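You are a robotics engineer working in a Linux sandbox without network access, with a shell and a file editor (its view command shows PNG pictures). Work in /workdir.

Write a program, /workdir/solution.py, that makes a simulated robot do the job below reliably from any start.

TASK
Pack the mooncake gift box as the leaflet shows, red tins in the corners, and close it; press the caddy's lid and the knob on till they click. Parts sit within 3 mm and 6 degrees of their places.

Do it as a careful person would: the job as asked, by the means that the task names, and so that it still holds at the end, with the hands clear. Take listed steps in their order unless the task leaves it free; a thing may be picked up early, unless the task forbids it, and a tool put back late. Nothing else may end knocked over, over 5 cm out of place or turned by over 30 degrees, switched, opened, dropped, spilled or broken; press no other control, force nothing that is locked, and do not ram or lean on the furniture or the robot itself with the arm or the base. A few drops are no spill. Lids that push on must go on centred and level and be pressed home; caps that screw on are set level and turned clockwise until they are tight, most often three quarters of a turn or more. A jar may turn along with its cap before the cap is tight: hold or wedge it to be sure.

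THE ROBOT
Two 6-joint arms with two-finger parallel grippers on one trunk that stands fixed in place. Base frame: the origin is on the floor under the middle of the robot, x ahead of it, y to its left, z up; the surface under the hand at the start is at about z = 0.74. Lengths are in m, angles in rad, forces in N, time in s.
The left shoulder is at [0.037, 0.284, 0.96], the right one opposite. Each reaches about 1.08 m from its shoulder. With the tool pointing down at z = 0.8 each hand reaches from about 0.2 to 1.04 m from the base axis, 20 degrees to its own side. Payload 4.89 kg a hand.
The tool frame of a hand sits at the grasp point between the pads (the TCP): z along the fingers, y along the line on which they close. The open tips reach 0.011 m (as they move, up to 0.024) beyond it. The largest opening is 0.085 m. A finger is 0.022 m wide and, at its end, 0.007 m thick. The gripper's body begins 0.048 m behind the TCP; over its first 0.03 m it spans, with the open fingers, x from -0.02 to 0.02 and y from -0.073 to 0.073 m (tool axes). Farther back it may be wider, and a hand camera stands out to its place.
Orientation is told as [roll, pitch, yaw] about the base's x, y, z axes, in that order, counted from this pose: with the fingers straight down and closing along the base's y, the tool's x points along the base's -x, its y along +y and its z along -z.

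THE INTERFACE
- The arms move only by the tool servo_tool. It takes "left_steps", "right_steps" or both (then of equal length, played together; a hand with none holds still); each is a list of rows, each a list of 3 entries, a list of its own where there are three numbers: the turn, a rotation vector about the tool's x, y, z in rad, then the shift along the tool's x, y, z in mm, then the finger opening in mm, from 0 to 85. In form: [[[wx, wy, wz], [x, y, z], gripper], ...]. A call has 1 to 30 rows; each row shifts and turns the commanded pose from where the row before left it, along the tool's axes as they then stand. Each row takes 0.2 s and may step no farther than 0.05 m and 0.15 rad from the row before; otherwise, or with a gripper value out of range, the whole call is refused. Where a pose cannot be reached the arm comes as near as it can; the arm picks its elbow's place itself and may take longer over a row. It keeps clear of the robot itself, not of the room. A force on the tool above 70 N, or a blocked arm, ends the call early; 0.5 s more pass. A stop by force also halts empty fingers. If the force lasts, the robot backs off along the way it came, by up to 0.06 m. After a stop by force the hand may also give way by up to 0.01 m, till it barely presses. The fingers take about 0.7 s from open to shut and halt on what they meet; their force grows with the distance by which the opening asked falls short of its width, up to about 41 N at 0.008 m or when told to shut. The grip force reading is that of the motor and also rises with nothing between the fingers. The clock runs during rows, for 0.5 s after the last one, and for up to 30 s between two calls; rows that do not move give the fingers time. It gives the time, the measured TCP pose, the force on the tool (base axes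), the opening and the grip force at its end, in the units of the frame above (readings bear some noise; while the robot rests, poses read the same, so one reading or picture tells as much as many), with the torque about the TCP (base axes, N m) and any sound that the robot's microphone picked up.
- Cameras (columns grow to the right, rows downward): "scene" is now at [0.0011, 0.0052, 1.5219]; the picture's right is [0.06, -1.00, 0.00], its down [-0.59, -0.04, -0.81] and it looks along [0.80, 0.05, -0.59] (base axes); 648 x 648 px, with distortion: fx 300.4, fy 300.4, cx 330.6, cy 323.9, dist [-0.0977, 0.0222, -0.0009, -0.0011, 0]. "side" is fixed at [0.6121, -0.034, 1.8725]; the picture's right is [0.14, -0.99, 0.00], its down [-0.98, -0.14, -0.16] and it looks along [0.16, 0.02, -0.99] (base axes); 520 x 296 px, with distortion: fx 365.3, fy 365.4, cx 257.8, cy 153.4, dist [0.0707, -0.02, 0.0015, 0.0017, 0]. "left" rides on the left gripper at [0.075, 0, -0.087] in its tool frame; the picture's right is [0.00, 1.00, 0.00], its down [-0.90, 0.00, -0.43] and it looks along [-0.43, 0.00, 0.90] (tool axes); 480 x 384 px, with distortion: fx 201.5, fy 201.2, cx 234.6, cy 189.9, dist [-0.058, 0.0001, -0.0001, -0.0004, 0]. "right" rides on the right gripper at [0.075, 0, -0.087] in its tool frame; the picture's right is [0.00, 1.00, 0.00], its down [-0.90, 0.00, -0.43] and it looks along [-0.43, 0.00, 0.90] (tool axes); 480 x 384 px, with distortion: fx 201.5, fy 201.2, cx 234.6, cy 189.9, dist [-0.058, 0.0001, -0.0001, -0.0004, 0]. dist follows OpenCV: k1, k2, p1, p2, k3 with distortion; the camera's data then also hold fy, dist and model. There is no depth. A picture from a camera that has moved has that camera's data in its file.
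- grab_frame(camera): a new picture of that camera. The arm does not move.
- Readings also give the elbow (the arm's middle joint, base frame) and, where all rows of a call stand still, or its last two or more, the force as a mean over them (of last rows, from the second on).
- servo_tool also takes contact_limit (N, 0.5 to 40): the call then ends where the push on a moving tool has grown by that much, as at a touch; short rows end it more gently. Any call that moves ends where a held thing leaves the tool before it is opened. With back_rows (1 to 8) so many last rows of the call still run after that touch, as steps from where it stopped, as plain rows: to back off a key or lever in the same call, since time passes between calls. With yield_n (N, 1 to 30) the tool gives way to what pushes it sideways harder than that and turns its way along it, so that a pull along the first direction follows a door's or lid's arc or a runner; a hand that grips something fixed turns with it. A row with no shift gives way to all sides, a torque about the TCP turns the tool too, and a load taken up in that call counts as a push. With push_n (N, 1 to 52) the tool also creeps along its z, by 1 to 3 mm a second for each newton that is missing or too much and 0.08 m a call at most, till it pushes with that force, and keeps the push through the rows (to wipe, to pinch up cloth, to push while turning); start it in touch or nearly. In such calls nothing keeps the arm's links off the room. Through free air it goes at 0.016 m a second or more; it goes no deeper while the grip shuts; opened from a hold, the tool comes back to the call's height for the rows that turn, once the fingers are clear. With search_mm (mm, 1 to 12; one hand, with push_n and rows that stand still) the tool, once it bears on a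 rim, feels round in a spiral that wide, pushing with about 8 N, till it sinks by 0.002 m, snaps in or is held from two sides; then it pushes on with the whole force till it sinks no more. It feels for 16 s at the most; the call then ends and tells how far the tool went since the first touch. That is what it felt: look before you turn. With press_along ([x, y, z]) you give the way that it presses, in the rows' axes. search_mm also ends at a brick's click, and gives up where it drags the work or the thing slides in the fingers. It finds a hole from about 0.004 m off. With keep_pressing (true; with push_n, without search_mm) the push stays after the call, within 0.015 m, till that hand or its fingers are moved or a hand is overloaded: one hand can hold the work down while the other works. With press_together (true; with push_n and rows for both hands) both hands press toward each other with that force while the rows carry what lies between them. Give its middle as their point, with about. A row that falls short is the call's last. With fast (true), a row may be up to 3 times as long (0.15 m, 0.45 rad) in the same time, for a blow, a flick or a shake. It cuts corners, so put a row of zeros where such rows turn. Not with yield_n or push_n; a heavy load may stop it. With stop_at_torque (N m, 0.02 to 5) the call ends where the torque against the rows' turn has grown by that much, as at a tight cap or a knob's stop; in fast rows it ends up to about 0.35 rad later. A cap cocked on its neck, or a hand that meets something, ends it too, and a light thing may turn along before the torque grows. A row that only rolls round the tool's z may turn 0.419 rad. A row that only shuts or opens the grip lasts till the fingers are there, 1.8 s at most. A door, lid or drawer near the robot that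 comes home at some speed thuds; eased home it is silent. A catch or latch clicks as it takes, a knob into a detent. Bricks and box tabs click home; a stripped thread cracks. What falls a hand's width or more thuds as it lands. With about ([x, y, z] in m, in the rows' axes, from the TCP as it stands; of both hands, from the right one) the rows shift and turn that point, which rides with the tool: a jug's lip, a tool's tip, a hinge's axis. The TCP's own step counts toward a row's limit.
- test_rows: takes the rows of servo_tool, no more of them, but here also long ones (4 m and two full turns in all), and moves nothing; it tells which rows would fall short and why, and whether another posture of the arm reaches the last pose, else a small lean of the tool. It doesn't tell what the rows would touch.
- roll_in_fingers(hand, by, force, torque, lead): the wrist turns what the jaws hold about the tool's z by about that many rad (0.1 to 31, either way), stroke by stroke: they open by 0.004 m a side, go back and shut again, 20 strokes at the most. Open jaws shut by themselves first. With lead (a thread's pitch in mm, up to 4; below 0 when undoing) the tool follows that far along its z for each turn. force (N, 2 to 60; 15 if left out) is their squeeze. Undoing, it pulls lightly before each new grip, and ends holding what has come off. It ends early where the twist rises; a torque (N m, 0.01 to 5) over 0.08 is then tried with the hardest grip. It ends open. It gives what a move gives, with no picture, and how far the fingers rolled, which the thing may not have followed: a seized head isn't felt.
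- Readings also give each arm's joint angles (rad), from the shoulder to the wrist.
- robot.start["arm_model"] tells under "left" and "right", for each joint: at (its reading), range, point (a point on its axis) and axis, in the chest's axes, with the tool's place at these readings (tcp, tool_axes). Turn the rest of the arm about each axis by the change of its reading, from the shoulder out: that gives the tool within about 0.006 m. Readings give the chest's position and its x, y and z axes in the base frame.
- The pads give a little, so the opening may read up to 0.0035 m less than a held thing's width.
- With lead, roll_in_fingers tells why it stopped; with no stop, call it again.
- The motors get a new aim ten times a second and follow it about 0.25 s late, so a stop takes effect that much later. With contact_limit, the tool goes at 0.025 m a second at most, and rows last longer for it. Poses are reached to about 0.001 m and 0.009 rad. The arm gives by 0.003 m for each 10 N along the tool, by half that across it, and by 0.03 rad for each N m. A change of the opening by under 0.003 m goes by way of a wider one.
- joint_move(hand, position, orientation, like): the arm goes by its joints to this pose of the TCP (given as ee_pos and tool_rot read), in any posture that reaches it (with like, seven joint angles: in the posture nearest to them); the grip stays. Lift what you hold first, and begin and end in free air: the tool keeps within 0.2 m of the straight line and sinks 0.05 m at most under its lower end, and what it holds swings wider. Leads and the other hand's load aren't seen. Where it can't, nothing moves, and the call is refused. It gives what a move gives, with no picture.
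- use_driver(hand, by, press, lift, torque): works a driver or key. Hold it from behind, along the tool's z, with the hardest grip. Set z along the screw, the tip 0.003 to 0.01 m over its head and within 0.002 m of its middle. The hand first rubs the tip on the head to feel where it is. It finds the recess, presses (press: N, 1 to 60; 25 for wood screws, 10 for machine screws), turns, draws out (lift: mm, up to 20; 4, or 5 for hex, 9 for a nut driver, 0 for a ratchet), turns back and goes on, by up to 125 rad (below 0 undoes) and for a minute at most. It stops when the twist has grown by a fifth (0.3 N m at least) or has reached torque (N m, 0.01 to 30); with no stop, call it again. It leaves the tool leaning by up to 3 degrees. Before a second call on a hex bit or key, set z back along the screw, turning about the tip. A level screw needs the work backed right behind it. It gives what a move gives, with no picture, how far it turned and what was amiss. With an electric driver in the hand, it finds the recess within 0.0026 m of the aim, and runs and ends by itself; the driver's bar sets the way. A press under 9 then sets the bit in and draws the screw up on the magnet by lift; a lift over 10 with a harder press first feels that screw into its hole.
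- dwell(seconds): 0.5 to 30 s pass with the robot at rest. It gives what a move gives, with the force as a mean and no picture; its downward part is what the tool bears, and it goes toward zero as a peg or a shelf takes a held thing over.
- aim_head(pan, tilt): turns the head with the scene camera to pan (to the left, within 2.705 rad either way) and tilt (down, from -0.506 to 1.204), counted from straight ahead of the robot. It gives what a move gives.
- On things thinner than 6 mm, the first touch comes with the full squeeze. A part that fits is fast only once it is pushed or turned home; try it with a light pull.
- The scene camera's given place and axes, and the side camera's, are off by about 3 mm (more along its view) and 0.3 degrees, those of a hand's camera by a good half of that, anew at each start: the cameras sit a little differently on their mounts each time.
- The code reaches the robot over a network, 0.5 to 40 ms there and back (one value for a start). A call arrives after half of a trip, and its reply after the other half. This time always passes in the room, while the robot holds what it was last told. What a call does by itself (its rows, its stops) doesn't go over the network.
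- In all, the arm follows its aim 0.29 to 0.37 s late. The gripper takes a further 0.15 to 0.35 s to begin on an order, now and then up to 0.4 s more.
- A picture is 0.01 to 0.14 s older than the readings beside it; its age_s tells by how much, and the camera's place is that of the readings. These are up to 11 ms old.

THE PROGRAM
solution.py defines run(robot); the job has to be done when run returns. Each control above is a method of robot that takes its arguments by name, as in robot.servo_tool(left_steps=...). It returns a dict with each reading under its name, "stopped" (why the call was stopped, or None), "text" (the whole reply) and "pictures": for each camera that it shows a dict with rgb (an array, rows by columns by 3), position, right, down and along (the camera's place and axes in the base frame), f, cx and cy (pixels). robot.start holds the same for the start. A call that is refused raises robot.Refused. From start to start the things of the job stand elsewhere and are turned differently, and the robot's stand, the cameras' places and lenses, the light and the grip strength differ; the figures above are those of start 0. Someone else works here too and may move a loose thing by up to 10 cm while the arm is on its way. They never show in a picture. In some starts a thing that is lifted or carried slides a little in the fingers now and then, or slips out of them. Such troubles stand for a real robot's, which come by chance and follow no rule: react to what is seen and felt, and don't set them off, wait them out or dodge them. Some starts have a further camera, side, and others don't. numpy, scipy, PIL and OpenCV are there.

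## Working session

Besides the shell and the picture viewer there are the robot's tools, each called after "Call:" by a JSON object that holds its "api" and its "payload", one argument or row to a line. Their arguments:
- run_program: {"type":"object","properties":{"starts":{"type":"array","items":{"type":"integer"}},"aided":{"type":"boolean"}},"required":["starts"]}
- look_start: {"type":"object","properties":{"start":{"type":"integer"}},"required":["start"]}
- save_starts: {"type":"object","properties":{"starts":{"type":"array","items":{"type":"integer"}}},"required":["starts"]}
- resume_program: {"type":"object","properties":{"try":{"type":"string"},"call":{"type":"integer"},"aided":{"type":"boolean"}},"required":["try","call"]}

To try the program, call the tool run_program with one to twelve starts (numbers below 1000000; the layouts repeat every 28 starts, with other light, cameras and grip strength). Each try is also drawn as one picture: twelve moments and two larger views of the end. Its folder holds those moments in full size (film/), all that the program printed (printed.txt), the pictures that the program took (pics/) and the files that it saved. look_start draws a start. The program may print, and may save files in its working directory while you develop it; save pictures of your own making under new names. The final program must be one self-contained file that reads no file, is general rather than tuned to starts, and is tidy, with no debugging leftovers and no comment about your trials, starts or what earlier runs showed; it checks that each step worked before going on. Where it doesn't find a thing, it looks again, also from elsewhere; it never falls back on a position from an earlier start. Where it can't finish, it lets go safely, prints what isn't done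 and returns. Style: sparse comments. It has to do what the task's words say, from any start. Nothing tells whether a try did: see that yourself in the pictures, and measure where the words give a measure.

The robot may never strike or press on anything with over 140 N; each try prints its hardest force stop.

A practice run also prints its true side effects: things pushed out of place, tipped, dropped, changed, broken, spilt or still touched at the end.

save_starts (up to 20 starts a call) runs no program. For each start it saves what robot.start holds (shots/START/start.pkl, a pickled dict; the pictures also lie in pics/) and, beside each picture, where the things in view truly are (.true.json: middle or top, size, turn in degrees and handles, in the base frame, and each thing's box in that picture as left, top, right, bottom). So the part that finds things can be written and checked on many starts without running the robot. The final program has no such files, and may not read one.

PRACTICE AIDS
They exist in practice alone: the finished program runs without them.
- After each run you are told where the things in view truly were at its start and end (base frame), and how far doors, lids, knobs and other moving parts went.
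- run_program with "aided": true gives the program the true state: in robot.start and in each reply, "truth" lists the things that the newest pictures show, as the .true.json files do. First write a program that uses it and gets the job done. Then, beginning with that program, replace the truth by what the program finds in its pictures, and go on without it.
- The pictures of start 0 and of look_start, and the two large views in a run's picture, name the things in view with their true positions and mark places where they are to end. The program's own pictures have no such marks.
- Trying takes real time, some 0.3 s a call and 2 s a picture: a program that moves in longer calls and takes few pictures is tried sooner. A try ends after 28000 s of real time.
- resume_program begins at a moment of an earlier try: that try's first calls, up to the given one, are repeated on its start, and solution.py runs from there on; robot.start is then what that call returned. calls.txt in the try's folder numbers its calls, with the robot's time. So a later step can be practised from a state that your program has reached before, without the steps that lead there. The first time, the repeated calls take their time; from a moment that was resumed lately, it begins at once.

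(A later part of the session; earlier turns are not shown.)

```bash
cd /workdir && wc -l src/*.py dev/*.py && cat src/a_head.py src/b_vision.py
```

```text
   92 src/a_head.py
  266 src/b_vision.py
  185 src/b_world.py
  107 src/c_arm.py
   98 src/d_plan.py
  335 src/e_job.py
   44 dev/ba0.py
   52 dev/ba1.py
    8 dev/ba2.py
   31 dev/ba3.py
   44 dev/base.py
   24 dev/det.py
   18 dev/dims.py
   42 dev/dims2.py
   27 dev/ex1.py
   52 dev/ex2.py
   31 dev/ex3.py
   11 dev/ex4.py
   33 dev/lib.py
   53 dev/log.py
   12 dev/map.py
   11 dev/masks.py
   23 dev/mont.py
   26 dev/ortho.py
   24 dev/plans.py
    9 dev/t.py
   36 dev/t1.py
   66 dev/t2.py
   27 dev/t3.py
   16 dev/tools.py
   49 dev/vis0.py
   29 dev/x1.py
   48 dev/x2.py
 1929 total
"""Packs the mooncake gift box: dividers, red tins, blue tins, tea caddy, lid."""
import copy
import itertools
from collections import namedtuple

import cv2
import numpy as np
from scipy.ndimage import gaussian_filter1d
from scipy.optimize import linear_sum_assignment
from scipy.spatial.transform import Rotation

X, Y, Z = np.eye(3)
DOWN = np.diag([-1.0, 1.0, -1.0])
TABLE = 0.74

# Sizes of the parts; profiles are (radius, height), and heights count from each part's foot.
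BOX_RIM, BOX_FLOOR, PITCH = 0.037, 0.007, 0.057
CARD = np.array([0.089, 0.0013, 0.028])
RACK_FLOOR = 0.005
TIN = [(0.0236, 0.0), (0.0248, 0.031), (0.0248, 0.0435), (0.024, 0.0441)]
TIN_DOT = (0.0055, 0.0442)
CAP = [(0.0246, 0.0), (0.0246, 0.0105), (0.0233, 0.012)]
CADDY, CADDY_TOP, CAP_SEAT = [(0.024, 0.0), (0.024, 0.0306)], (0.0192, 0.040), 0.032
TEA = [(0.024, 0.0), (0.0246, 0.032), (0.0246, 0.0425), (0.0233, 0.044)]
KNOB = [(0.0075, 0.0), (0.0106, 0.008), (0.0106, 0.0202)]
LID_HALF, LID_TOP, LID_DISC, LID_SEAT = 0.096, 0.0528, (0.0376, 0.054), 0.004


def turn(vector):
    return Rotation.from_rotvec(vector).as_matrix()


def rotvec(matrix):
    return Rotation.from_matrix(matrix).as_rotvec()


def heading(angle):
    return np.array([np.cos(angle), np.sin(angle), 0.0])


def wrap(angle, period=2 * np.pi):
    return (angle + period / 2) % period - period / 2


def apart(a, b):
    return float(np.hypot(*(a[:2] - b[:2])))


class Pose(namedtuple("Pose", "p R")):
    @staticmethod
    def flat(p, yaw=0.0):
        return Pose(np.array(p, float), turn(yaw * Z))

    @staticmethod
    def tool(p, yaw=0.0, tilt=0.0, roll=0.0):
        return Pose(np.array(p, float), Rotation.from_euler("xyz", [roll, -tilt, yaw]).as_matrix() @ DOWN)

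    @property
    def yaw(self):
        return float(np.arctan2(self.R[1, 0], self.R[0, 0]))

    @property
    def lean(self):
        return float(np.arccos(np.clip(self.R[2, 2], -1, 1)))

    @property
    def angles(self):
        roll, pitch, yaw = Rotation.from_matrix(self.R @ DOWN).as_euler("xyz")
        return np.array([yaw, -pitch, roll])

    def __matmul__(self, other):
        return Pose(self.at(other.p), self.R @ other.R)

    def at(self, local):
        return np.asarray(local) @ self.R.T + self.p

    def local(self, point):
        return (point - self.p) @ self.R

    def inverse(self):
        return Pose(-self.p @ self.R, self.R.T)

    def shifted(self, by):
        return Pose(self.p + by, self.R)

    def moved(self, twist):
        return Pose(self.p + twist[:3], turn(twist[3:]) @ self.R)


def tip_length(opening):
    """How far the fingertips reach beyond the TCP."""
    return 0.0242 - 0.05715 + np.sqrt(0.05715 ** 2 - (opening / 2 - 0.006) ** 2)


# ---------------------------------------------------------------- pictures

MIXES = {"red": (0.6, -1.6, 0.6), "blue": (-0.7, -0.3, 0.6), "green": (-1, 0.5, 0), "gold": (0.4, 0.6, -1),
         "brass": (0, 0.55, -1), "dark": (0, -1, 0)}


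def sample(image, uv):
    grid = uv.reshape(-1, uv.shape[-2], 2).astype(np.float32)
    return cv2.remap(image, grid, None, cv2.INTER_CUBIC, borderMode=cv2.BORDER_REPLICATE).reshape(uv.shape[:-1])


def grey_of(picture):
    """Colour cast of a camera, taken from the grey table."""
    rgb = picture["rgb"][:200:2, ::2].reshape(-1, 3).astype(float)
    level = rgb.mean(1)
    bright = (level > 0.6 * np.percentile(level, 80)) & (rgb.max(1) < 250)
    grey = np.median(rgb[bright] / level[bright, None], axis=0)
    return grey / grey.mean()


def eye_of(picture):
    axes = np.array([picture["right"], picture["down"], picture["along"]], float).T
    return Pose(np.array(picture["position"], float), turn(rotvec(axes)))


class View:
    """A hand camera's picture with its geometry and colour maps."""

    def __init__(self, picture, tool, lens, opening, grey):
        self.picture, self.tool, self.eye = picture, tool, tool @ lens
        rgb = (picture["rgb"] / grey).astype(np.float32)
        self.rgb = rgb / max(float(np.percentile(rgb[:220].max(2), 60)), 20.0)
        self.maps = {name: self.rgb @ np.array(mix, np.float32) for name, mix in MIXES.items()}
        self.masks = self.colour_masks()
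        self.free = self.beside_gripper(opening)

    def beside_gripper(self, opening):
        free = np.ones(self.rgb.shape[:2], np.uint8)
        tip, half = tip_length(opening), opening / 2
        sections = [(0.013, half - 0.0015, half + 0.0095, tip + 0.002), (0.013, half - 0.0015, half + 0.016, tip - 0.034),
                    (0.021, half - 0.004, half + 0.027, tip - 0.040), (0.022, 0.0, 0.076, -0.046),
                    (0.024, 0.0, 0.076, -0.07)]
        for side, pair in itertools.product((1, -1), zip(sections, sections[1:])):
            corners = [(x, side * y, z) for w, y0, y1, z in pair for x in (-w, w) for y in (y0, y1)]
            hull = cv2.convexHull(self.project(self.tool.at(corners)).round().astype(np.int32))
            cv2.fillConvexPoly(free, hull, 0)
        free[315:] = 0
        free[:3] = free[:, :3] = free[:, -3:] = 0
        return free

    def project(self, points):
        d = self.eye.local(points)
        depth = np.maximum(d[..., 2], 1e-3)
        x, y = np.clip(d[..., 0] / depth, -1.8, 1.8), np.clip(d[..., 1] / depth, -1.5, 1.5)
        k1, k2, p1, p2, k3 = self.picture["dist"]
        r2 = x * x + y * y
        k = 1 + r2 * (k1 + r2 * (k2 + r2 * k3))
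        u = x * k + 2 * p1 * x * y + p2 * (r2 + 2 * x * x)
        v = y * k + 2 * p2 * x * y + p1 * (r2 + 2 * y * y)
        return np.stack([self.picture["f"] * u + self.picture["cx"], self.picture["fy"] * v + self.picture["cy"]], -1)

    def on_level(self, uv, z):
        p = self.picture
        matrix = np.array([[p["f"], 0, p["cx"]], [0, p["fy"], p["cy"]], [0, 0, 1.0]])
        xy = cv2.undistortPoints(np.array(uv, float).reshape(-1, 1, 2), matrix, np.array(p["dist"], float))[:, 0]
        rays = np.c_[xy, np.ones(len(xy))] @ self.eye.R.T
        return self.eye.p + rays * ((z - self.eye.p[2]) / np.minimum(rays[:, 2], -1e-3))[:, None]

    def sees(self, points):
        height, width = self.free.shape
        uv = self.project(points).round().astype(int)
        return self.free[np.clip(uv[..., 1], 0, height - 1), np.clip(uv[..., 0], 0, width - 1)] > 0

    def pixel(self, points):
        """Metres per pixel at these points."""
        return self.eye.local(points)[..., 2] / self.picture["f"]

    def colour_masks(self):
        r, g, b = cv2.split(cv2.GaussianBlur(self.rgb, (0, 0), 0.7))
        return {"red": np.minimum(r - g, r - 2 * g + b) > 0.12 * r + 0.02,
                "blue": np.minimum(b - r, 1.5 * (b - g)) > 0.14 * b + 0.02,
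                "green": (g - r > 0.16 * g + 0.02) & (g - b > 0.03 * g),
                "gold": (g - b > 0.25 * g + 0.02) & (r > 0.9 * g) & (g > 0.55 * r)}

    def share(self, colour, points):
        """Share of the visible points that show this colour."""
        uv = self.project(points[self.sees(points)]).round().astype(int)
        return float(self.masks[colour][uv[:, 1], uv[:, 0]].mean()) if len(uv) else 0.0

    def cover(self, points):
        """The part of the picture that a body with these corners covers."""
        cover = np.zeros_like(self.free)
        if self.eye.local(points)[:, 2].min() > 0.02:
            cv2.fillConvexPoly(cover, cv2.convexHull(self.project(points).round().astype(np.int32)), 1)
        return cv2.dilate(cover, np.ones((7, 7), np.uint8))

    def without(self, bodies):
        view = copy.copy(self)
        for points in bodies:
            view.free = view.free * (1 - self.cover(points))
        return view

    def edges(self, colour, points, along, inward, reach):
        """Finds the colour's edge near each point: pixels, normals, offsets along them, and which were found."""
        uv = self.project(points)
        tangent = self.project(points + 1e-4 * along) - uv
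        tangent /= np.linalg.norm(tangent, axis=1, keepdims=True) + 1e-12
        normal = tangent[:, ::-1] * [-1, 1]
        normal *= np.sign(np.sum((self.project(points + 1e-4 * inward) - uv) * normal, 1))[:, None]
        steps = np.arange(-reach - 2, reach + 2.01, 0.25)
        line = uv[:, None] + steps[:, None] * normal[:, None]
        profile = sum(sample(self.maps[colour], line + side * tangent[:, None]) for side in (-0.8, 0, 0.8)) / 3
        slope = 4 * gaussian_filter1d(profile, 2.0, axis=1, order=1)
        before, here, after = slope[:, 7:-9], slope[:, 8:-8], slope[:, 9:-7]
        peaks = np.where((here >= before) & (here > after), here, 0)
        best = np.arange(len(uv)), np.argmax(peaks * np.exp(-0.5 * (steps[8:-8] / reach) ** 2), 1)
        bend = np.minimum(before[best] - 2 * here[best] + after[best], -1e-9)
        offset = steps[8:-8][best[1]] + 0.125 * np.clip((before[best] - after[best]) / bend, -2, 2)
        return uv, normal, offset, peaks[best] > 0.025


# ---------------------------------------------------------------- outlines
# An outline gives, for an eye in the part's frame, its edges as (colour, points, along, inward).

def circle(radius, z, count=40):
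    angles = (np.arange(count) + 0.5) * 2 * np.pi / count
    out = np.c_[np.cos(angles), np.sin(angles), np.zeros(count)]
    return radius * out + z * Z, np.cross(Z, out), out


def lathe(colour, profile, eye, cut_top=False):
    """Silhouette of a convex turned body; with cut_top its colour ends at the top rim's near side."""
    normals = [(0, -1)] + [(z1 - z0, r0 - r1) for (r0, z0), (r1, z1) in zip(profile, profile[1:])] + [(0, 1)]
    middle = (profile[0][1] + profile[-1][1]) / 2 * Z
    parts = []
    for k, (radius, z) in enumerate(profile):
        points, along, out = circle(radius, z)
        below, above = (np.sum((eye - points) * (a * out + b * Z), 1) > 0 for a, b in normals[k:k + 2])
        if cut_top and k == len(profile) - 1:
            parts.append((points[below], along[below], np.tile(-Z, (below.sum(), 1))))
        else:
            keep = below != above
            parts.append((points[keep], along[keep], middle - points[keep]))
    distance = np.hypot(*eye[:2])
    for (r0, z0), (r1, z1) in zip(profile, profile[1:]):
        if r0 == r1 and distance > 1.2 * r0:
            slant = distance / np.linalg.norm(eye - middle)
            count = max(1, int((z1 - z0) * slant / r0 * 6))
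            for side in (1, -1):
                out = heading(np.arctan2(eye[1], eye[0]) + side * np.arccos(r0 / distance))
                points = r0 * out + np.outer(z0 + (z1 - z0) * (np.arange(count) + 0.5) / count, Z)
                parts.append((points, np.tile(Z, (count, 1)), np.tile(-out, (count, 1))))
    return (colour, *map(np.vstack, zip(*parts)))


def block(colour, half, eye, spacing):
    """Silhouette of a block that stands on the origin."""
    middle, parts = half[2] * Z, []
    for k, a, b in itertools.product(range(3), (1, -1), (1, -1)):
        along, first, second = np.roll(np.eye(3), -k, axis=0)
        centre = middle + half * (a * first + b * second)
        if ((eye - centre) @ (a * first) > 0) != ((eye - centre) @ (b * second) > 0):
            count = max(3, int(2 * half[k] / spacing))
            points = centre + np.outer(np.linspace(-1, 1, count) * max(half[k] - 0.004, 0), along)
            parts.append((points, np.tile(along, (count, 1)), middle - points))
    return (colour, *map(np.vstack, zip(*parts)))


def square(half, z, places):
    out = np.repeat([X, Y, -X, -Y], len(places), axis=0)
    along = np.cross(Z, out)
    return half * out + np.tile(places, 4)[:, None] * along + z * Z, along, out


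def box_outline(eye):
    places = np.r_[np.linspace(-0.083, -0.036, 8), np.linspace(-0.021, 0.021, 7), np.linspace(0.036, 0.083, 8)]
    liner, along, out = square(0.0901, 0.0366, places)
    wall, flange = square(0.0917, 0.038, places)[0], square(0.1, 0.0, places)[0]
    behind, facing = out @ eye < 0.07, out @ eye > 0.115
    return [("dark", liner, along, out), ("dark", wall[behind], along[behind], -out[behind]),
            ("gold", flange[facing], along[facing], -out[facing])]


def lid_outline(eye):
    points, along, out = circle(*LID_DISC)
    return [("red", points, along, out), block("red", np.array([LID_HALF, LID_HALF, LID_TOP / 2]), eye, 0.008)]


def caddy_outline(eye):
    points, along, out = circle(*CADDY_TOP)
    top = [("gold", points, along, -out)]
    return top + [lathe("green", CADDY, eye, cut_top=True)] if np.hypot(*eye[:2]) > 0.4 * eye[2] else top


def card_outline(eye):
    return [block("gold", CARD * [1, 1, 0.5], eye, 0.006)]


def tin_outline(colour):
    points, along, out = circle(*TIN_DOT, count=16)
    return lambda eye: [lathe(colour, TIN, eye), (colour, points, along, out)]


def turned(colour, profile):
    return lambda eye: [lathe(colour, profile, eye)]


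SLIDE = np.eye(6)[[0, 1]]
SLIDE_TURN = np.eye(6)[[0, 1, 5]]
ANY_WAY = np.eye(6)

Fit = namedtuple("Fit", "pose support seen")


def measure(view, outline, pose, reach):
    """Edge offsets of an outline in one view, and the share of the outline that is in sight."""
    found, total = [], 0
    for colour, points, along, inward in outline(pose.local(view.eye.p)):
        total += len(points)
        points = pose.at(points)
        keep = view.sees(points)
        if keep.any():
            found.append((points[keep], *view.edges(colour, points[keep], along[keep] @ pose.R.T,
                                                    inward[keep] @ pose.R.T, reach)))
    if not found:
        return None
    found = [np.concatenate(column) for column in zip(*found)]
    return (*found, len(found[0]) / total)


def robust_solve(jacobian, offset, scale, stiffness):
    step, weight = np.zeros(jacobian.shape[1]), 1 / (1 + (offset / (3 * scale)) ** 2)
    for _ in range(6):
        step = np.linalg.solve(jacobian.T * weight @ jacobian + np.diag(stiffness), jacobian.T * weight @ offset)
        weight = 1 / (1 + ((offset - jacobian @ step) / scale) ** 2) ** 2
    return step


def fit(views, outline, pose, ways, reaches=(7, 4, 2.5, 2), free_mount=False):
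    """Moves a pose in the given ways (twists), and maybe the camera's mount, till the outline lies on the edges."""
    support = seen = 0.0
    stiffness = [3.0 if way[3:].any() else 2e3 for way in ways] + free_mount * [2e3] * 6
    for reach in reaches:
        rows, offsets, hits, shares = [], [], [], []
        for view in views:
            found = measure(view, outline, pose, reach)
            if found:
                points, uv, normal, offset, hit, share = found
                shifts = [way[:3] + np.cross(way[3:], points - pose.p) for way in ways]
                if free_mount:
                    shifts += [-axis for axis in view.eye.R.T]
                    shifts += [np.cross(points - view.eye.p, axis) for axis in view.eye.R.T]
                rows.append(np.stack([np.sum((view.project(points + 1e-5 * s) - uv) * normal, 1) / 1e-5
                                      for s in shifts], 1))
                offsets.append(offset), hits.append(hit), shares.append(share)
        if not rows or np.concatenate(hits).sum() < 8:
            return Fit(pose, 0.0, 0.0)
        jacobian, offset, hit = np.vstack(rows), np.concatenate(offsets), np.concatenate(hits)
        step = robust_solve(jacobian[hit], offset[hit], max(0.9, reach / 2.5), stiffness)
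        pose = pose.moved(step[:len(ways)] @ ways)
        for view in views if free_mount else []:
            view.eye = view.eye @ Pose(step[-6:-3], turn(step[-3:]))
        support, seen = float(np.mean(hit & (abs(offset - jacobian @ step) < 1.0))), max(shares)
    return Fit(pose, support, seen)
```

```bash
cd /workdir && cat src/b_world.py src/c_arm.py
```

```text
# ---------------------------------------------------------------- finding things

# The footprint is a rectangle (half) grown by a radius; the patch is a radius and a height that show the colour.
Kind = namedtuple("Kind", "count colour outline half radius height patch")
KINDS = {
    "lid": Kind(1, "red", lid_outline, (LID_HALF, LID_HALF), 0.0, 0.0525, (0.07, LID_TOP)),
    "box": Kind(1, "red", box_outline, (0.1, 0.1), 0.0, 0.051, (None, BOX_RIM)),
    "red": Kind(4, "red", tin_outline("red"), (0, 0), 0.025, 0.044, (0.015, 0.022)),
    "blue": Kind(4, "blue", tin_outline("blue"), (0, 0), 0.025, 0.044, (0.015, 0.022)),
    "card": Kind(4, "gold", card_outline, CARD[:2], 0.0, 0.028, (None, 0.014)),
    "caddy": Kind(1, "gold", caddy_outline, (0, 0), 0.0245, 0.040, (0.013, 0.040)),
    "tea": Kind(0, "green", turned("green", TEA), (0, 0), 0.025, 0.044, (0.015, 0.022)),
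    "cap": Kind(1, "green", turned("green", CAP), (0, 0), 0.025, 0.012, (0.017, 0.006)),
    "rack": Kind(0, None, None, (0.045, 0.075), 0.0, 0.008, None),
    "knob": Kind(1, "gold", turned("brass", KNOB), (0, 0), 0.011, 0.021, (0.006, 0.014)),
}
SYMMETRY = {"lid": np.pi / 2, "box": np.pi / 2, "card": np.pi}
GRID = 0.003


def outside(kind, local):
    """Signed distance of points from a kind's footprint."""
    over = np.abs(local[..., :2]) - KINDS[kind].half
    return np.linalg.norm(np.maximum(over, 0), axis=-1) + np.minimum(over.max(-1), 0) - KINDS[kind].radius


def pattern(kind, yaw):
    """What a kind looks like from above: positive on its colour, negative beside it."""
    size = int((np.hypot(*KINDS[kind].half) + KINDS[kind].radius + 0.02) / GRID)
    cells = np.moveaxis(np.mgrid[-size:size + 1, -size:size + 1], 0, -1) * GRID
    d = outside(kind, cells @ turn(yaw * Z)[:2, :2])
    if kind == "box":
        plus, minus = abs(d + 0.006) < 0.004, (abs(d + 0.02) < 0.005) | (abs(d - 0.012) < 0.003)
    else:
        plus, minus = d < (-0.006 if kind == "caddy" else 0.002), abs(d - 0.012) < 0.005
    return (plus / plus.sum() - minus / minus.sum()).astype(np.float32)


def seeds(view, kind, taken):
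    """Poses on the table at which the picture looks most like this kind."""
    spec = KINDS[kind]
    foot = TABLE + (RACK_FLOOR if kind == "card" else 0.0)
    xs = np.arange(0.5, 1.22, GRID)
    ys = view.eye.p[1] + np.arange(-0.45, 0.45, GRID)
    cells = np.stack(np.meshgrid(xs, ys, [foot + spec.patch[1]], indexing="ij"), -1)[:, :, 0]
    if kind in ("box", "card"):
        image = np.clip(view.rgb @ np.float32([8, -16, 8]) if kind == "box" else 2 * view.maps["gold"], 0, 1)
    else:
        image = view.masks[spec.colour]
    ground = sample(cv2.GaussianBlur((image * (view.free > taken)).astype(np.float32), (0, 0), 0.8), view.project(cells))
    yaws = np.arange(0, SYMMETRY.get(kind, 0.01), 0.05 if kind == "card" else 0.09)
    scores = np.array([cv2.filter2D(ground, -1, pattern(kind, yaw), borderType=cv2.BORDER_CONSTANT) for yaw in yaws])
    best = scores.max(0)
    peaks = np.argwhere((best == cv2.dilate(best, np.ones((11, 11)))) & (best > 0.12))
    peaks = sorted(peaks.tolist(), key=lambda ij: -best[tuple(ij)])[:spec.count + 5]
    return [Pose.flat([xs[i], ys[j], foot], yaws[scores[:, i, j].argmax()]) for i, j in peaks]


def patch(kind):
    radius, z = KINDS[kind].patch
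    if kind == "box":
        return square(0.088, z, np.linspace(-0.07, 0.07, 12))[0]
    if kind == "card":
        return np.outer(np.linspace(-0.084, 0.084, 30), X) + z * Z
    return circle(radius, z)[0]


def shows(view, kind, pose):
    """Share of a kind's patch that has the right colour at this pose."""
    share = view.share(KINDS[kind].colour, pose.at(patch(kind)))
    return 1 - share if kind == "box" else share


def slid_to_ends(view, pose):
    """Slides a divider along itself to where its colour ends on both sides."""
    slides = np.arange(-0.03, 0.0301, 0.002)
    places = np.outer([1, -1], CARD[0] + np.array([-0.007, -0.003, 0.003, 0.007]))
    heights = np.where(pose.local(view.eye.p)[0] * np.array([1, -1]) < CARD[0], 0.026, 0.004)
    points = pose.at((slides[:, None, None] + places)[..., None] * X + heights[:, None, None] * Z)
    gold = sample(view.maps["gold"], view.project(points)) @ [1, 1, -1, -1] * view.sees(points).all(-1)
    return pose @ Pose.flat(slides[np.argmax(gold.sum(1) - abs(slides))] * X)


def locate(view, kind, guess, in_sight=0.45):
    """Fits a standing thing near the guess; None unless the picture bears it out."""
    ways = SLIDE_TURN if kind in SYMMETRY else SLIDE
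    if kind == "card":
        guess = slid_to_ends(view, fit([view], card_outline, guess, ways, (5, 3)).pose)
    found = fit([view], KINDS[kind].outline, guess, ways)
    if found.support > 0.6 and found.seen > in_sight and shows(view, kind, found.pose) > 0.55:
        return found


def notches(view, pose):
    """How much darker a divider's top edge is where slots would open."""
    places = np.outer([1, -1], PITCH / 2 + np.array([-0.011, -0.008, -0.0008, 0.0008, 0.008, 0.011]))
    points = pose.at(places[..., None] * X + CARD[2] * Z)
    light = sample(view.rgb[..., 0], view.project(points))[view.sees(points).all(1)]
    return [1 - row[2:4].mean() / row[[0, 1, 4, 5]].mean() for row in light]


def corners(kind, pose, base=0.0):
    spec = KINDS[kind]
    ring = circle(1.0, 0.0, 12)[0]
    ring = spec.radius * ring + np.sign(ring) * [*spec.half, 0]
    return pose.at(np.vstack([ring + base * Z, ring + spec.height * Z]))


class Thing:
    def __init__(self, kind, pose):
        self.kind, self.pose = kind, pose
        self.view = None

    def distance(self, points):
        return outside(self.kind, self.pose.local(points))

    @property
    def top(self):
        return self.pose.p[2] + KINDS[self.kind].height


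class Table:
    """The things that stand loose on the table."""

    def __init__(self):
        self.things = []
        self.counts = {kind: spec.count for kind, spec in KINDS.items()}

    def all(self, *kinds):
        return [thing for thing in self.things if thing.kind in kinds]

    def add(self, thing):
        self.things.append(thing)
        self.counts[thing.kind] += 1

    def remove(self, thing):
        self.things.remove(thing)
        self.counts[thing.kind] -= 1

    def missing(self):
        return [kind for kind, count in self.counts.items() if len(self.all(kind)) < count]

    def covered(self, view, but=None):
        covers = [view.cover(corners(t.kind, t.pose)) for t in self.things if t is not but and t.kind != "rack"]
        return np.max(covers + [0 * view.free], axis=0)

    def recognise(self, views):
        """Fills in the missing things with the candidates that the views agree on best."""
        for kind in self.missing():
            found = []
            for view in views:
                for guess in seeds(view, kind, self.covered(view)):
                    if shows(view, kind, guess) > 0.3 and all(apart(guess.p, pose.p) > 0.006 for pose in found):
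                        found += [sighting.pose for sighting in [locate(view, kind, guess)] if sighting]
            scores = []
            for pose in found:
                sightings = [(view, locate(view, kind, pose)) for view in views if view.sees(pose.p)]
                scores.append(sum((s.support - 0.5) * s.seen / (1 + (apart(s.pose.p, pose.p) / 0.005) ** 2)
                                  for view, s in sightings if s))
            room = 0.02 if kind == "card" else 0.7 * (KINDS[kind].radius + min(KINDS[kind].half))
            for pose in (found[k] for k in np.argsort(scores)[::-1]):
                if kind in self.missing() and all(t.distance(pose.p) > room for t in self.things if t.kind != "rack"):
                    self.things.append(Thing(kind, pose))

    def update(self, view, wanted, packed):
        """Measures the things nearby anew, and forgets those that are not where they were."""
        view = view.without([corners(thing.kind, thing.pose, BOX_RIM - BOX_FLOOR) for thing in packed if thing.kind != "card"])
        for thing in list(self.things):
            if thing.kind == "rack" or (apart(view.eye.p, thing.pose.p) > 0.25 and thing is not wanted):
                continue
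            found = locate(view, thing.kind, thing.pose, 0.25 if thing is wanted else 0.45)
            if found and (found.support > 0.75 or thing is wanted):
                thing.pose, thing.view = found.pose, view
            elif thing is wanted or (not found and self.gone(view, thing)):
                self.things.remove(thing)
        self.recognise([view])

    def gone(self, view, thing):
        points = thing.pose.at(patch(thing.kind))
        glare = apart(view.eye.p, thing.pose.p) < 0.4 * (view.eye.p[2] - thing.top)
        if glare or not view.sees(points).all() or sample(self.covered(view, thing), view.project(points)[None]).any():
            return False
        return shows(view, thing.kind, thing.pose) < 0.15


# ---------------------------------------------------------------- arms

WIDE, REACH = 0.085, 0.805
STEP, ANGLE_STEP = 0.001, np.radians(0.5)


class Arm:
    def __init__(self, robot, hand):
        self.robot, self.hand = robot, hand
        self.side = 1 if hand == "left" else -1
        self.base = np.array(robot.start["chest position"]) + [0.06, 0.42 * self.side, 0.0]
        self.reply = robot.start
        self.opening = min(WIDE, self.width)
        self.grey = self.lens = None
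        self.parked = False

    @property
    def pose(self):
        roll, pitch, yaw = self.reply[self.hand + "_tool_rot"]
        return Pose.tool(self.reply[self.hand + "_ee_pos"], yaw, -pitch, roll)

    @property
    def width(self):
        return self.reply[self.hand + "_width"]

    @property
    def force(self):
        return np.array(self.reply[self.hand + "_wrist_force"])

    @property
    def torque(self):
        return np.array(self.reply[self.hand + "_ft_torque"])

    @property
    def clicked(self):
        return any(word in line for line in self.reply["text"].splitlines() if line.startswith("heard")
                   for word in ("snap", "click"))

    def bearing(self, point):
        return float(np.arctan2(*(point - self.base)[1::-1]))

    def stretch(self, pose):
        """Length that the upper and lower arm must span for this pose."""
        wrist = pose.p - 0.242 * pose.R[:, 2] - self.base
        azimuth = np.arctan2(wrist[1], wrist[0]) + self.side * np.arcsin(0.134 / max(np.hypot(*wrist[:2]), 0.134))
        across = np.cross(Z, heading(azimuth))
        link = np.cross(pose.R[:, 2], across)
        return float(np.linalg.norm(wrist - 0.1 * link / np.linalg.norm(link) + self.side * 0.134 * across))

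    def drawn_in(self, pose):
        while self.stretch(pose) > REACH:
            pose = pose.shifted(-0.005 * heading(self.bearing(pose.p)))
        return pose

    def rows(self, goals, stride=0.04, swing=0.13, start=None):
        here, rows = start or self.pose, []
        for goal in goals:
            first, last = here.angles, goal.angles
            for angles, pose in ((first, here), (last, goal)):
                angles[0] = self.bearing(pose.p) + wrap(angles[0] - self.bearing(pose.p))
            count = int(max(np.linalg.norm(goal.p - here.p) / stride, np.linalg.norm(last - first) / swing)) + 1
            for p, angles in zip(np.linspace(here.p, goal.p, count + 1)[1:], np.linspace(first, last, count + 1)[1:]):
                there = Pose.tool(p, *angles)
                rows.append([rotvec(here.R.T @ there.R).tolist(), (1000 * here.local(p)).tolist(), 1000 * self.opening])
                here = there
        return rows

    def still(self, count):
        return [[[0.0] * 3, [0.0] * 3, 1000 * self.opening]] * count

    def play(self, rows, **options):
        """Plays the rows; returns why they were stopped, or None."""
        for first in range(0, len(rows), 30):
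            self.reply = self.robot.servo_tool(**{self.hand + "_steps": rows[first:first + 30]}, **options)
            if self.reply["stopped"]:
                break
        return self.reply["stopped"]

    def go(self, *goals, stride=0.04, rest=2):
        return self.play(self.rows(goals, stride) + self.still(rest))

    def settle(self, goal):
        """Steps the aim, which moves in whole millimetres and half degrees, to the nearest it gets to the goal."""
        for _ in range(3):
            here = self.pose
            shift = np.round((goal.p - here.p) / STEP) * STEP
            spin = np.round(rotvec(goal.R @ here.R.T) / ANGLE_STEP) * ANGLE_STEP
            if not shift.any() and not spin.any():
                break
            self.go(here.moved(np.r_[shift, spin]), rest=3)

    def feel(self, by, limit, stride=0.003):
        """Moves by this much; returns whether a push of this size stopped it."""
        return bool(self.play(self.rows([self.pose.shifted(by)], stride), contact_limit=limit))

    def grip(self, opening):
        self.opening = float(np.clip(opening, 0.0, WIDE))
        self.play(self.still(1))
        return self.width

    def snap(self):
        picture = self.robot.grab_frame(camera=self.hand)["pictures"][self.hand]
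        if self.lens is None:
            self.grey, self.lens = grey_of(picture), self.pose.inverse() @ eye_of(picture)
        return View(picture, self.pose, self.lens, self.width, self.grey)
```

```bash
cd /workdir && cat src/d_plan.py; cat dev/log.py dev/mk.sh dev/lib.py
```

```text
# ---------------------------------------------------------------- choosing grasps

# Per kind: width in the fingers, height of the fingertips over the part's foot, room to open beside it.
Hold = namedtuple("Hold", "width height room")
HOLDS = {
    "card": Hold(0.002, 0.011, 0.009),
    "red": Hold(0.0496, 0.020, 0.007),
    "blue": Hold(0.0496, 0.020, 0.007),
    "tea": Hold(0.0494, 0.0335, 0.007),
    "cap": Hold(0.0494, 0.002, 0.007),
    "knob": Hold(0.022, 0.008, 0.008),
    "lid": Hold(0.022, LID_TOP + 0.008, 0.008),
}
CARRY = TABLE + 0.074
TILTS = np.arange(0, 0.61, 0.1)

# The grip is the tool's pose in the part's frame; the turns are those of that frame at the source and the target.
Plan = namedtuple("Plan", "cost arm grip first_turn last_turn")


def grip_on(kind, tilt, offset=0.0, yaw=0.0):
    hold = HOLDS[kind]
    tool, tip = Pose.tool([0, 0, 0], yaw, tilt), tip_length(hold.width)
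    pad, lowest = tool.at([0.008 * np.sin(tilt), 0, tip - 0.003]), tool.at([0.011, 0, tip])
    return tool.shifted([-offset - pad[0], -pad[1], hold.height - lowest[2]])


def grips(kind, tilt):
    return [(0.0, grip_on(kind, tilt, yaw=yaw)) for yaw in np.arange(0, np.pi / 2 if kind == "lid" else 0.1, 0.2618)]


def spun(pose, angle):
    return pose @ Pose.flat([0, 0, 0], angle)


def raised(pose, foot=CARRY):
    return Pose(np.array([*pose.p[:2], foot]), pose.R)


def released(kind, seat):
    """Where a part is let go: a tin a little over its seat, since the fingers don't fit into the cells."""
    return seat.shifted(0.012 * Z) if kind in ("red", "blue") and seat.p[2] > TABLE + 0.001 else seat


def hand_points(opening):
    """Points on the fingers, the gripper's body and the camera, in the tool's frame."""
    tip, half = tip_length(opening), opening / 2
    sections = [(0.011, half, tip), (0.011, half + 0.007, tip), (0.011, half + 0.009, tip - 0.017),
                (0.011, half + 0.014, tip - 0.034), (0.019, half + 0.027, tip - 0.042), (0.02, 0.073, -0.048)]
    hand = [(a * x, b * y, z) for x, y, z in sections for a in (-1, 0, 1) for b in (-1, 1)]
    return np.array(hand + list(itertools.product((0.055, 0.095), (-0.025, 0, 0.025), (-0.07, -0.1))))


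def clearance(tool, opening, things):
    points = tool.at(hand_points(opening))
    gaps = [thing.distance(points[points[:, 2] < thing.top + 0.004]).min(initial=1.0)
            for thing in things if apart(thing.pose.p, tool.p) < 0.28]
    return min(gaps, default=1.0)


def best_turn(arm, kind, site, grip, opening, things):
    """The cheapest of the part's equal turns at a site, as (cost, turn)."""
    options = [(np.inf, 0.0)]
    for angle in np.arange(0, 2 * np.pi - 0.01, SYMMETRY.get(kind, np.pi / 12)):
        tool = spun(site, angle) @ grip
        twist = abs(wrap(tool.angles[0] - arm.bearing(tool.p)))
        stretch = max(arm.stretch(tool), arm.stretch(raised(spun(site, angle)) @ grip))
        if twist < 2.7 and stretch < REACH:
            gap = clearance(tool, opening, things)
            if gap > 0.001:
                options.append((0.06 * twist + 40 * max(0.01 - gap, 0) + 8 * max(stretch - REACH + 0.012, 0), angle))
    return min(options)


def plan_move(arms, kind, source, target, things, base=None):
    """The cheapest way for one of the arms to carry a part from source to target past the things, or None."""
    best, hold = None, HOLDS[kind]
    for tilt, arm in itertools.product(TILTS, arms):
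        for cost, grip in grips(kind, tilt):
            cost += tilt
            if best is None or cost < best.cost:
                last, last_turn = best_turn(arm, kind, released(kind, target), grip, hold.width + 0.007,
                                            [thing for thing in things if thing is not base])
                if last < np.inf:
                    first, first_turn = best_turn(arm, kind, source, grip, hold.width + 2 * hold.room, things)
                    if cost + first + last < (best.cost if best else np.inf):
                        best = Plan(cost + first + last, arm, grip, first_turn, last_turn)
    return best


def free_spots(kind, near, things):
    """Places on the table with room for a part and the fingers, nearest first."""
    spots = np.array(list(itertools.product(np.arange(0.66, 0.98, 0.02), np.arange(-0.5, 0.55, 0.02), [TABLE])))
    size = KINDS[kind].radius + np.hypot(*KINDS[kind].half)
    spots = spots[np.min([thing.distance(spots) for thing in things], axis=0) > size + 0.025]
    return [Pose.flat(spot) for spot in sorted(spots, key=lambda spot: apart(spot, near))]


# ======== development logging (not part of the final program)
import pickle as _pk, builtins as _b, time as _time
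np.set_printoptions(suppress=True, linewidth=200, precision=4)
_LOG = open('log.txt', 'w'); _N = [0]; _T = [0.0]
def log(*a):
    _b.print('%6.1f' % _T[0], *a, file=_LOG, flush=True)
def print(*a):
    log('PRINT', *a); _b.print(*a)
def _mm(v): return np.round(np.asarray(v) * 1000, 1).tolist()
def _wrap(cls, name, after=None, before=None):
    old = getattr(cls, name)
    def new(self, *a, **k):
        pre = before(self, *a, **k) if before else None
        r = old(self, *a, **k)
        if after: after(self, r, pre, *a, **k)
        return r
    setattr(cls, name, new)
def _played(arm, r, pre, rows, **k):
    _T[0] = arm.reply['time_s']
    heard = [l for l in arm.reply['text'].splitlines() if l.startswith('heard')]
    if (r and 'as much as was asked' not in r) or heard: log('  !!', arm.hand, r and r[:160], heard, 'at', _mm(arm.pose.p), 'w', arm.width)
_wrap(Arm, 'play', _played)
def _snapped(arm, v, pre):
    _N[0] += 1; v.n = _N[0]
    pic = dict(v.picture); pic['rgb'] = cv2.imencode('.png', pic['rgb'])[1]
    d = {k: x for k, x in arm.reply.items() if k.startswith(arm.hand)}
    _pk.dump({**d, 'pictures': {arm.hand: pic}, 'lens': tuple(arm.lens), 'grey': arm.grey, 'things': [(t.kind, *t.pose) for t in _P[0].table.things], 'packed': [(t.kind, *t.pose) for t in _P[0].contents()], 'load': _P[0].load and (_P[0].load.kind, *_P[0].load.held)}, open('v%03d.pkl' % _N[0], 'wb'))
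_wrap(Arm, 'snap', _snapped)
_P = []
_wrap(Packer, '__init__', lambda s, *a: _P.append(s))
_wrap(Arm, 'feel', lambda a, r, pre, by, limit, *x, **k: log('   feel', limit, 'asked', _mm(by[2]), 'went', _mm(a.pose.p - pre), r, 'F', a.force.tolist(), 'T', a.reply[a.hand + '_ft_torque']), lambda a, *x, **k: a.pose.p)
_wrap(Arm, 'grip', lambda a, r, pre, o: log('   grip', _mm(o), '->', _mm(r), a.reply[a.hand + '_grip_force']))
def _meas(s, f, pre, view):
    d = pre.inverse() @ (view.tool.inverse() @ f.pose)
    log('   inhand v%03d' % view.n, s.load.kind, 'd', _mm(d.p), 'rot', _mm(rotvec(d.R)), 'sup %.2f seen %.2f' % (f.support, f.seen), 'w', _mm(s.load.arm.width))
_wrap(Packer, 'measure_load', _meas, lambda s, v: s.load.held)
def _upd(t, r, pre, view, wanted, packed):
    old, p0 = pre
    if wanted is not None:
        log('   see v%03d' % view.n, wanted.kind, _mm(wanted.pose.p[:2]), 'd', _mm((wanted.pose.p - p0.p)[:2]), 'dyaw', _mm(wanted.pose.yaw - p0.yaw), '' if wanted in t.things else 'LOST')
    for x in old:
        if x not in t.things: log('   GONE v%03d' % view.n, x.kind, _mm(x.pose.p[:2]))
    for x in t.things:
        if x not in old: log('   NEW v%03d' % view.n, x.kind, _mm(x.pose.p[:2]), round(x.pose.yaw, 2))
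_wrap(Table, 'update', _upd, lambda t, v, w, p: (list(t.things), w and w.pose))
_wrap(Packer, 'survey', lambda s, *a: log('survey to v%03d' % _N[0], [(t.kind, *np.round(t.pose.p[:2], 2).tolist()) for t in s.table.things]))
_wrap(Packer, 'pick', None, lambda s, t, p: log(' pick', t.kind, p.arm.hand, 'tilt %.1f cost %.2f' % (p.grip.angles[1], p.cost), 'grip', _mm(p.grip.p)))
_wrap(Packer, 'lower', lambda s, r, pre, seat, *a: log('   lower left', _mm(r), 'off', _mm(seat.local(s.load.pose.p)[:2]), 'rot', _mm(rotvec(seat.R.T @ s.load.pose.R))) if s.load else None)
_wrap(Packer, 'persist', None, lambda s, step, *a: log('STEP', step.__name__, [x for x in a if isinstance(x, str)]))
_wrap(Packer, 'sort_dividers', lambda s, r, pre: log('   order', [_mm(c.pose.p[0]) for c in r], [c.view and _mm(np.array(notches(c.view, c.pose), float) / 10) for c in r]))
_wrap(Packer, 'rock_in', lambda s, r, pre, seat: log('   rock', r, _mm(seat.local(s.load.pose.p)), 'yaw', _mm(wrap(s.load.pose.yaw - seat.yaw)), 'F', s.load.arm.force, 'T %.2f' % (s.load.arm.torque @ seat.R[:, 1])))
cd /workdir; cat src/*.py dev/log.py > solution.py; python -m py_compile solution.py; date
import sys, pickle, glob, os, json
os.environ['OMP_NUM_THREADS']='1'
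import numpy as np
np.set_printoptions(suppress=True, linewidth=200, precision=4)
_src = ''.join(open(f).read() for f in sorted(glob.glob('/workdir/src/*.py')))
exec(compile(_src, 'sol', 'exec'))
def load(path, lens=None, grey=None):
    d = pickle.load(open(path,'rb')); cam = list(d['pictures'])[0]; pic = d['pictures'][cam]
    if pic['rgb'].ndim < 3: pic['rgb'] = cv2.imdecode(pic['rgb'], 1)
    r,p,y = d[cam+'_tool_rot']; T = Pose.tool(d[cam+'_ee_pos'], y, -p, r)
    if lens is None: lens = Pose(*d['lens']) if 'lens' in d else T.inverse() @ eye_of(pic)
    if grey is None: grey = d['grey'] if 'grey' in d else grey_of(pic)
    v = View(pic, T, lens, d.get(cam+'_width', 0.085), grey); v.d = d; v.cam = cam; v.name = os.path.basename(path)[:-4]; v.path = path
    return v
def draw(v, items, scale=2, crop=None, free=False):
    im = v.picture['rgb'][..., ::-1].copy()
    if free: im[v.free == 0] = im[v.free == 0]//2 + np.array([60,0,60],np.uint8)
    im = cv2.resize(im, None, fx=scale, fy=scale, interpolation=cv2.INTER_CUBIC)
    for outline, pose in items:
        if isinstance(outline, str): outline = KINDS[outline].outline
        for colour, P, T, I in outline(pose.local(v.eye.p)):
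            if len(P):
                for u in v.project(pose.at(P)):
                    cv2.circle(im, tuple(np.round(((u+0.5)*scale-0.5)*8).astype(int)), 8, (255,255,0), -1, cv2.LINE_AA, 3)
    if crop: im = im[int(crop[1]*scale):int(crop[3]*scale), int(crop[0]*scale):int(crop[2]*scale)]
    return im
def sheet(ims, cols, out='/workdir/pics/m.png'):
    H = max(i.shape[0] for i in ims); W = max(i.shape[1] for i in ims)
    ims = [cv2.copyMakeBorder(i,0,H-i.shape[0],0,W-i.shape[1],cv2.BORDER_CONSTANT) for i in ims]
    while len(ims) % cols: ims.append(np.zeros_like(ims[0]))
    cv2.imwrite(out, np.vstack([np.hstack(ims[i:i+cols]) for i in range(0,len(ims),cols)]))
def around(v, p, r):
    u = v.project(np.array(p)); return (max(0,int(u[0]-r)), max(0,int(u[1]-r)), int(u[0]+r), int(u[1]+r))
```

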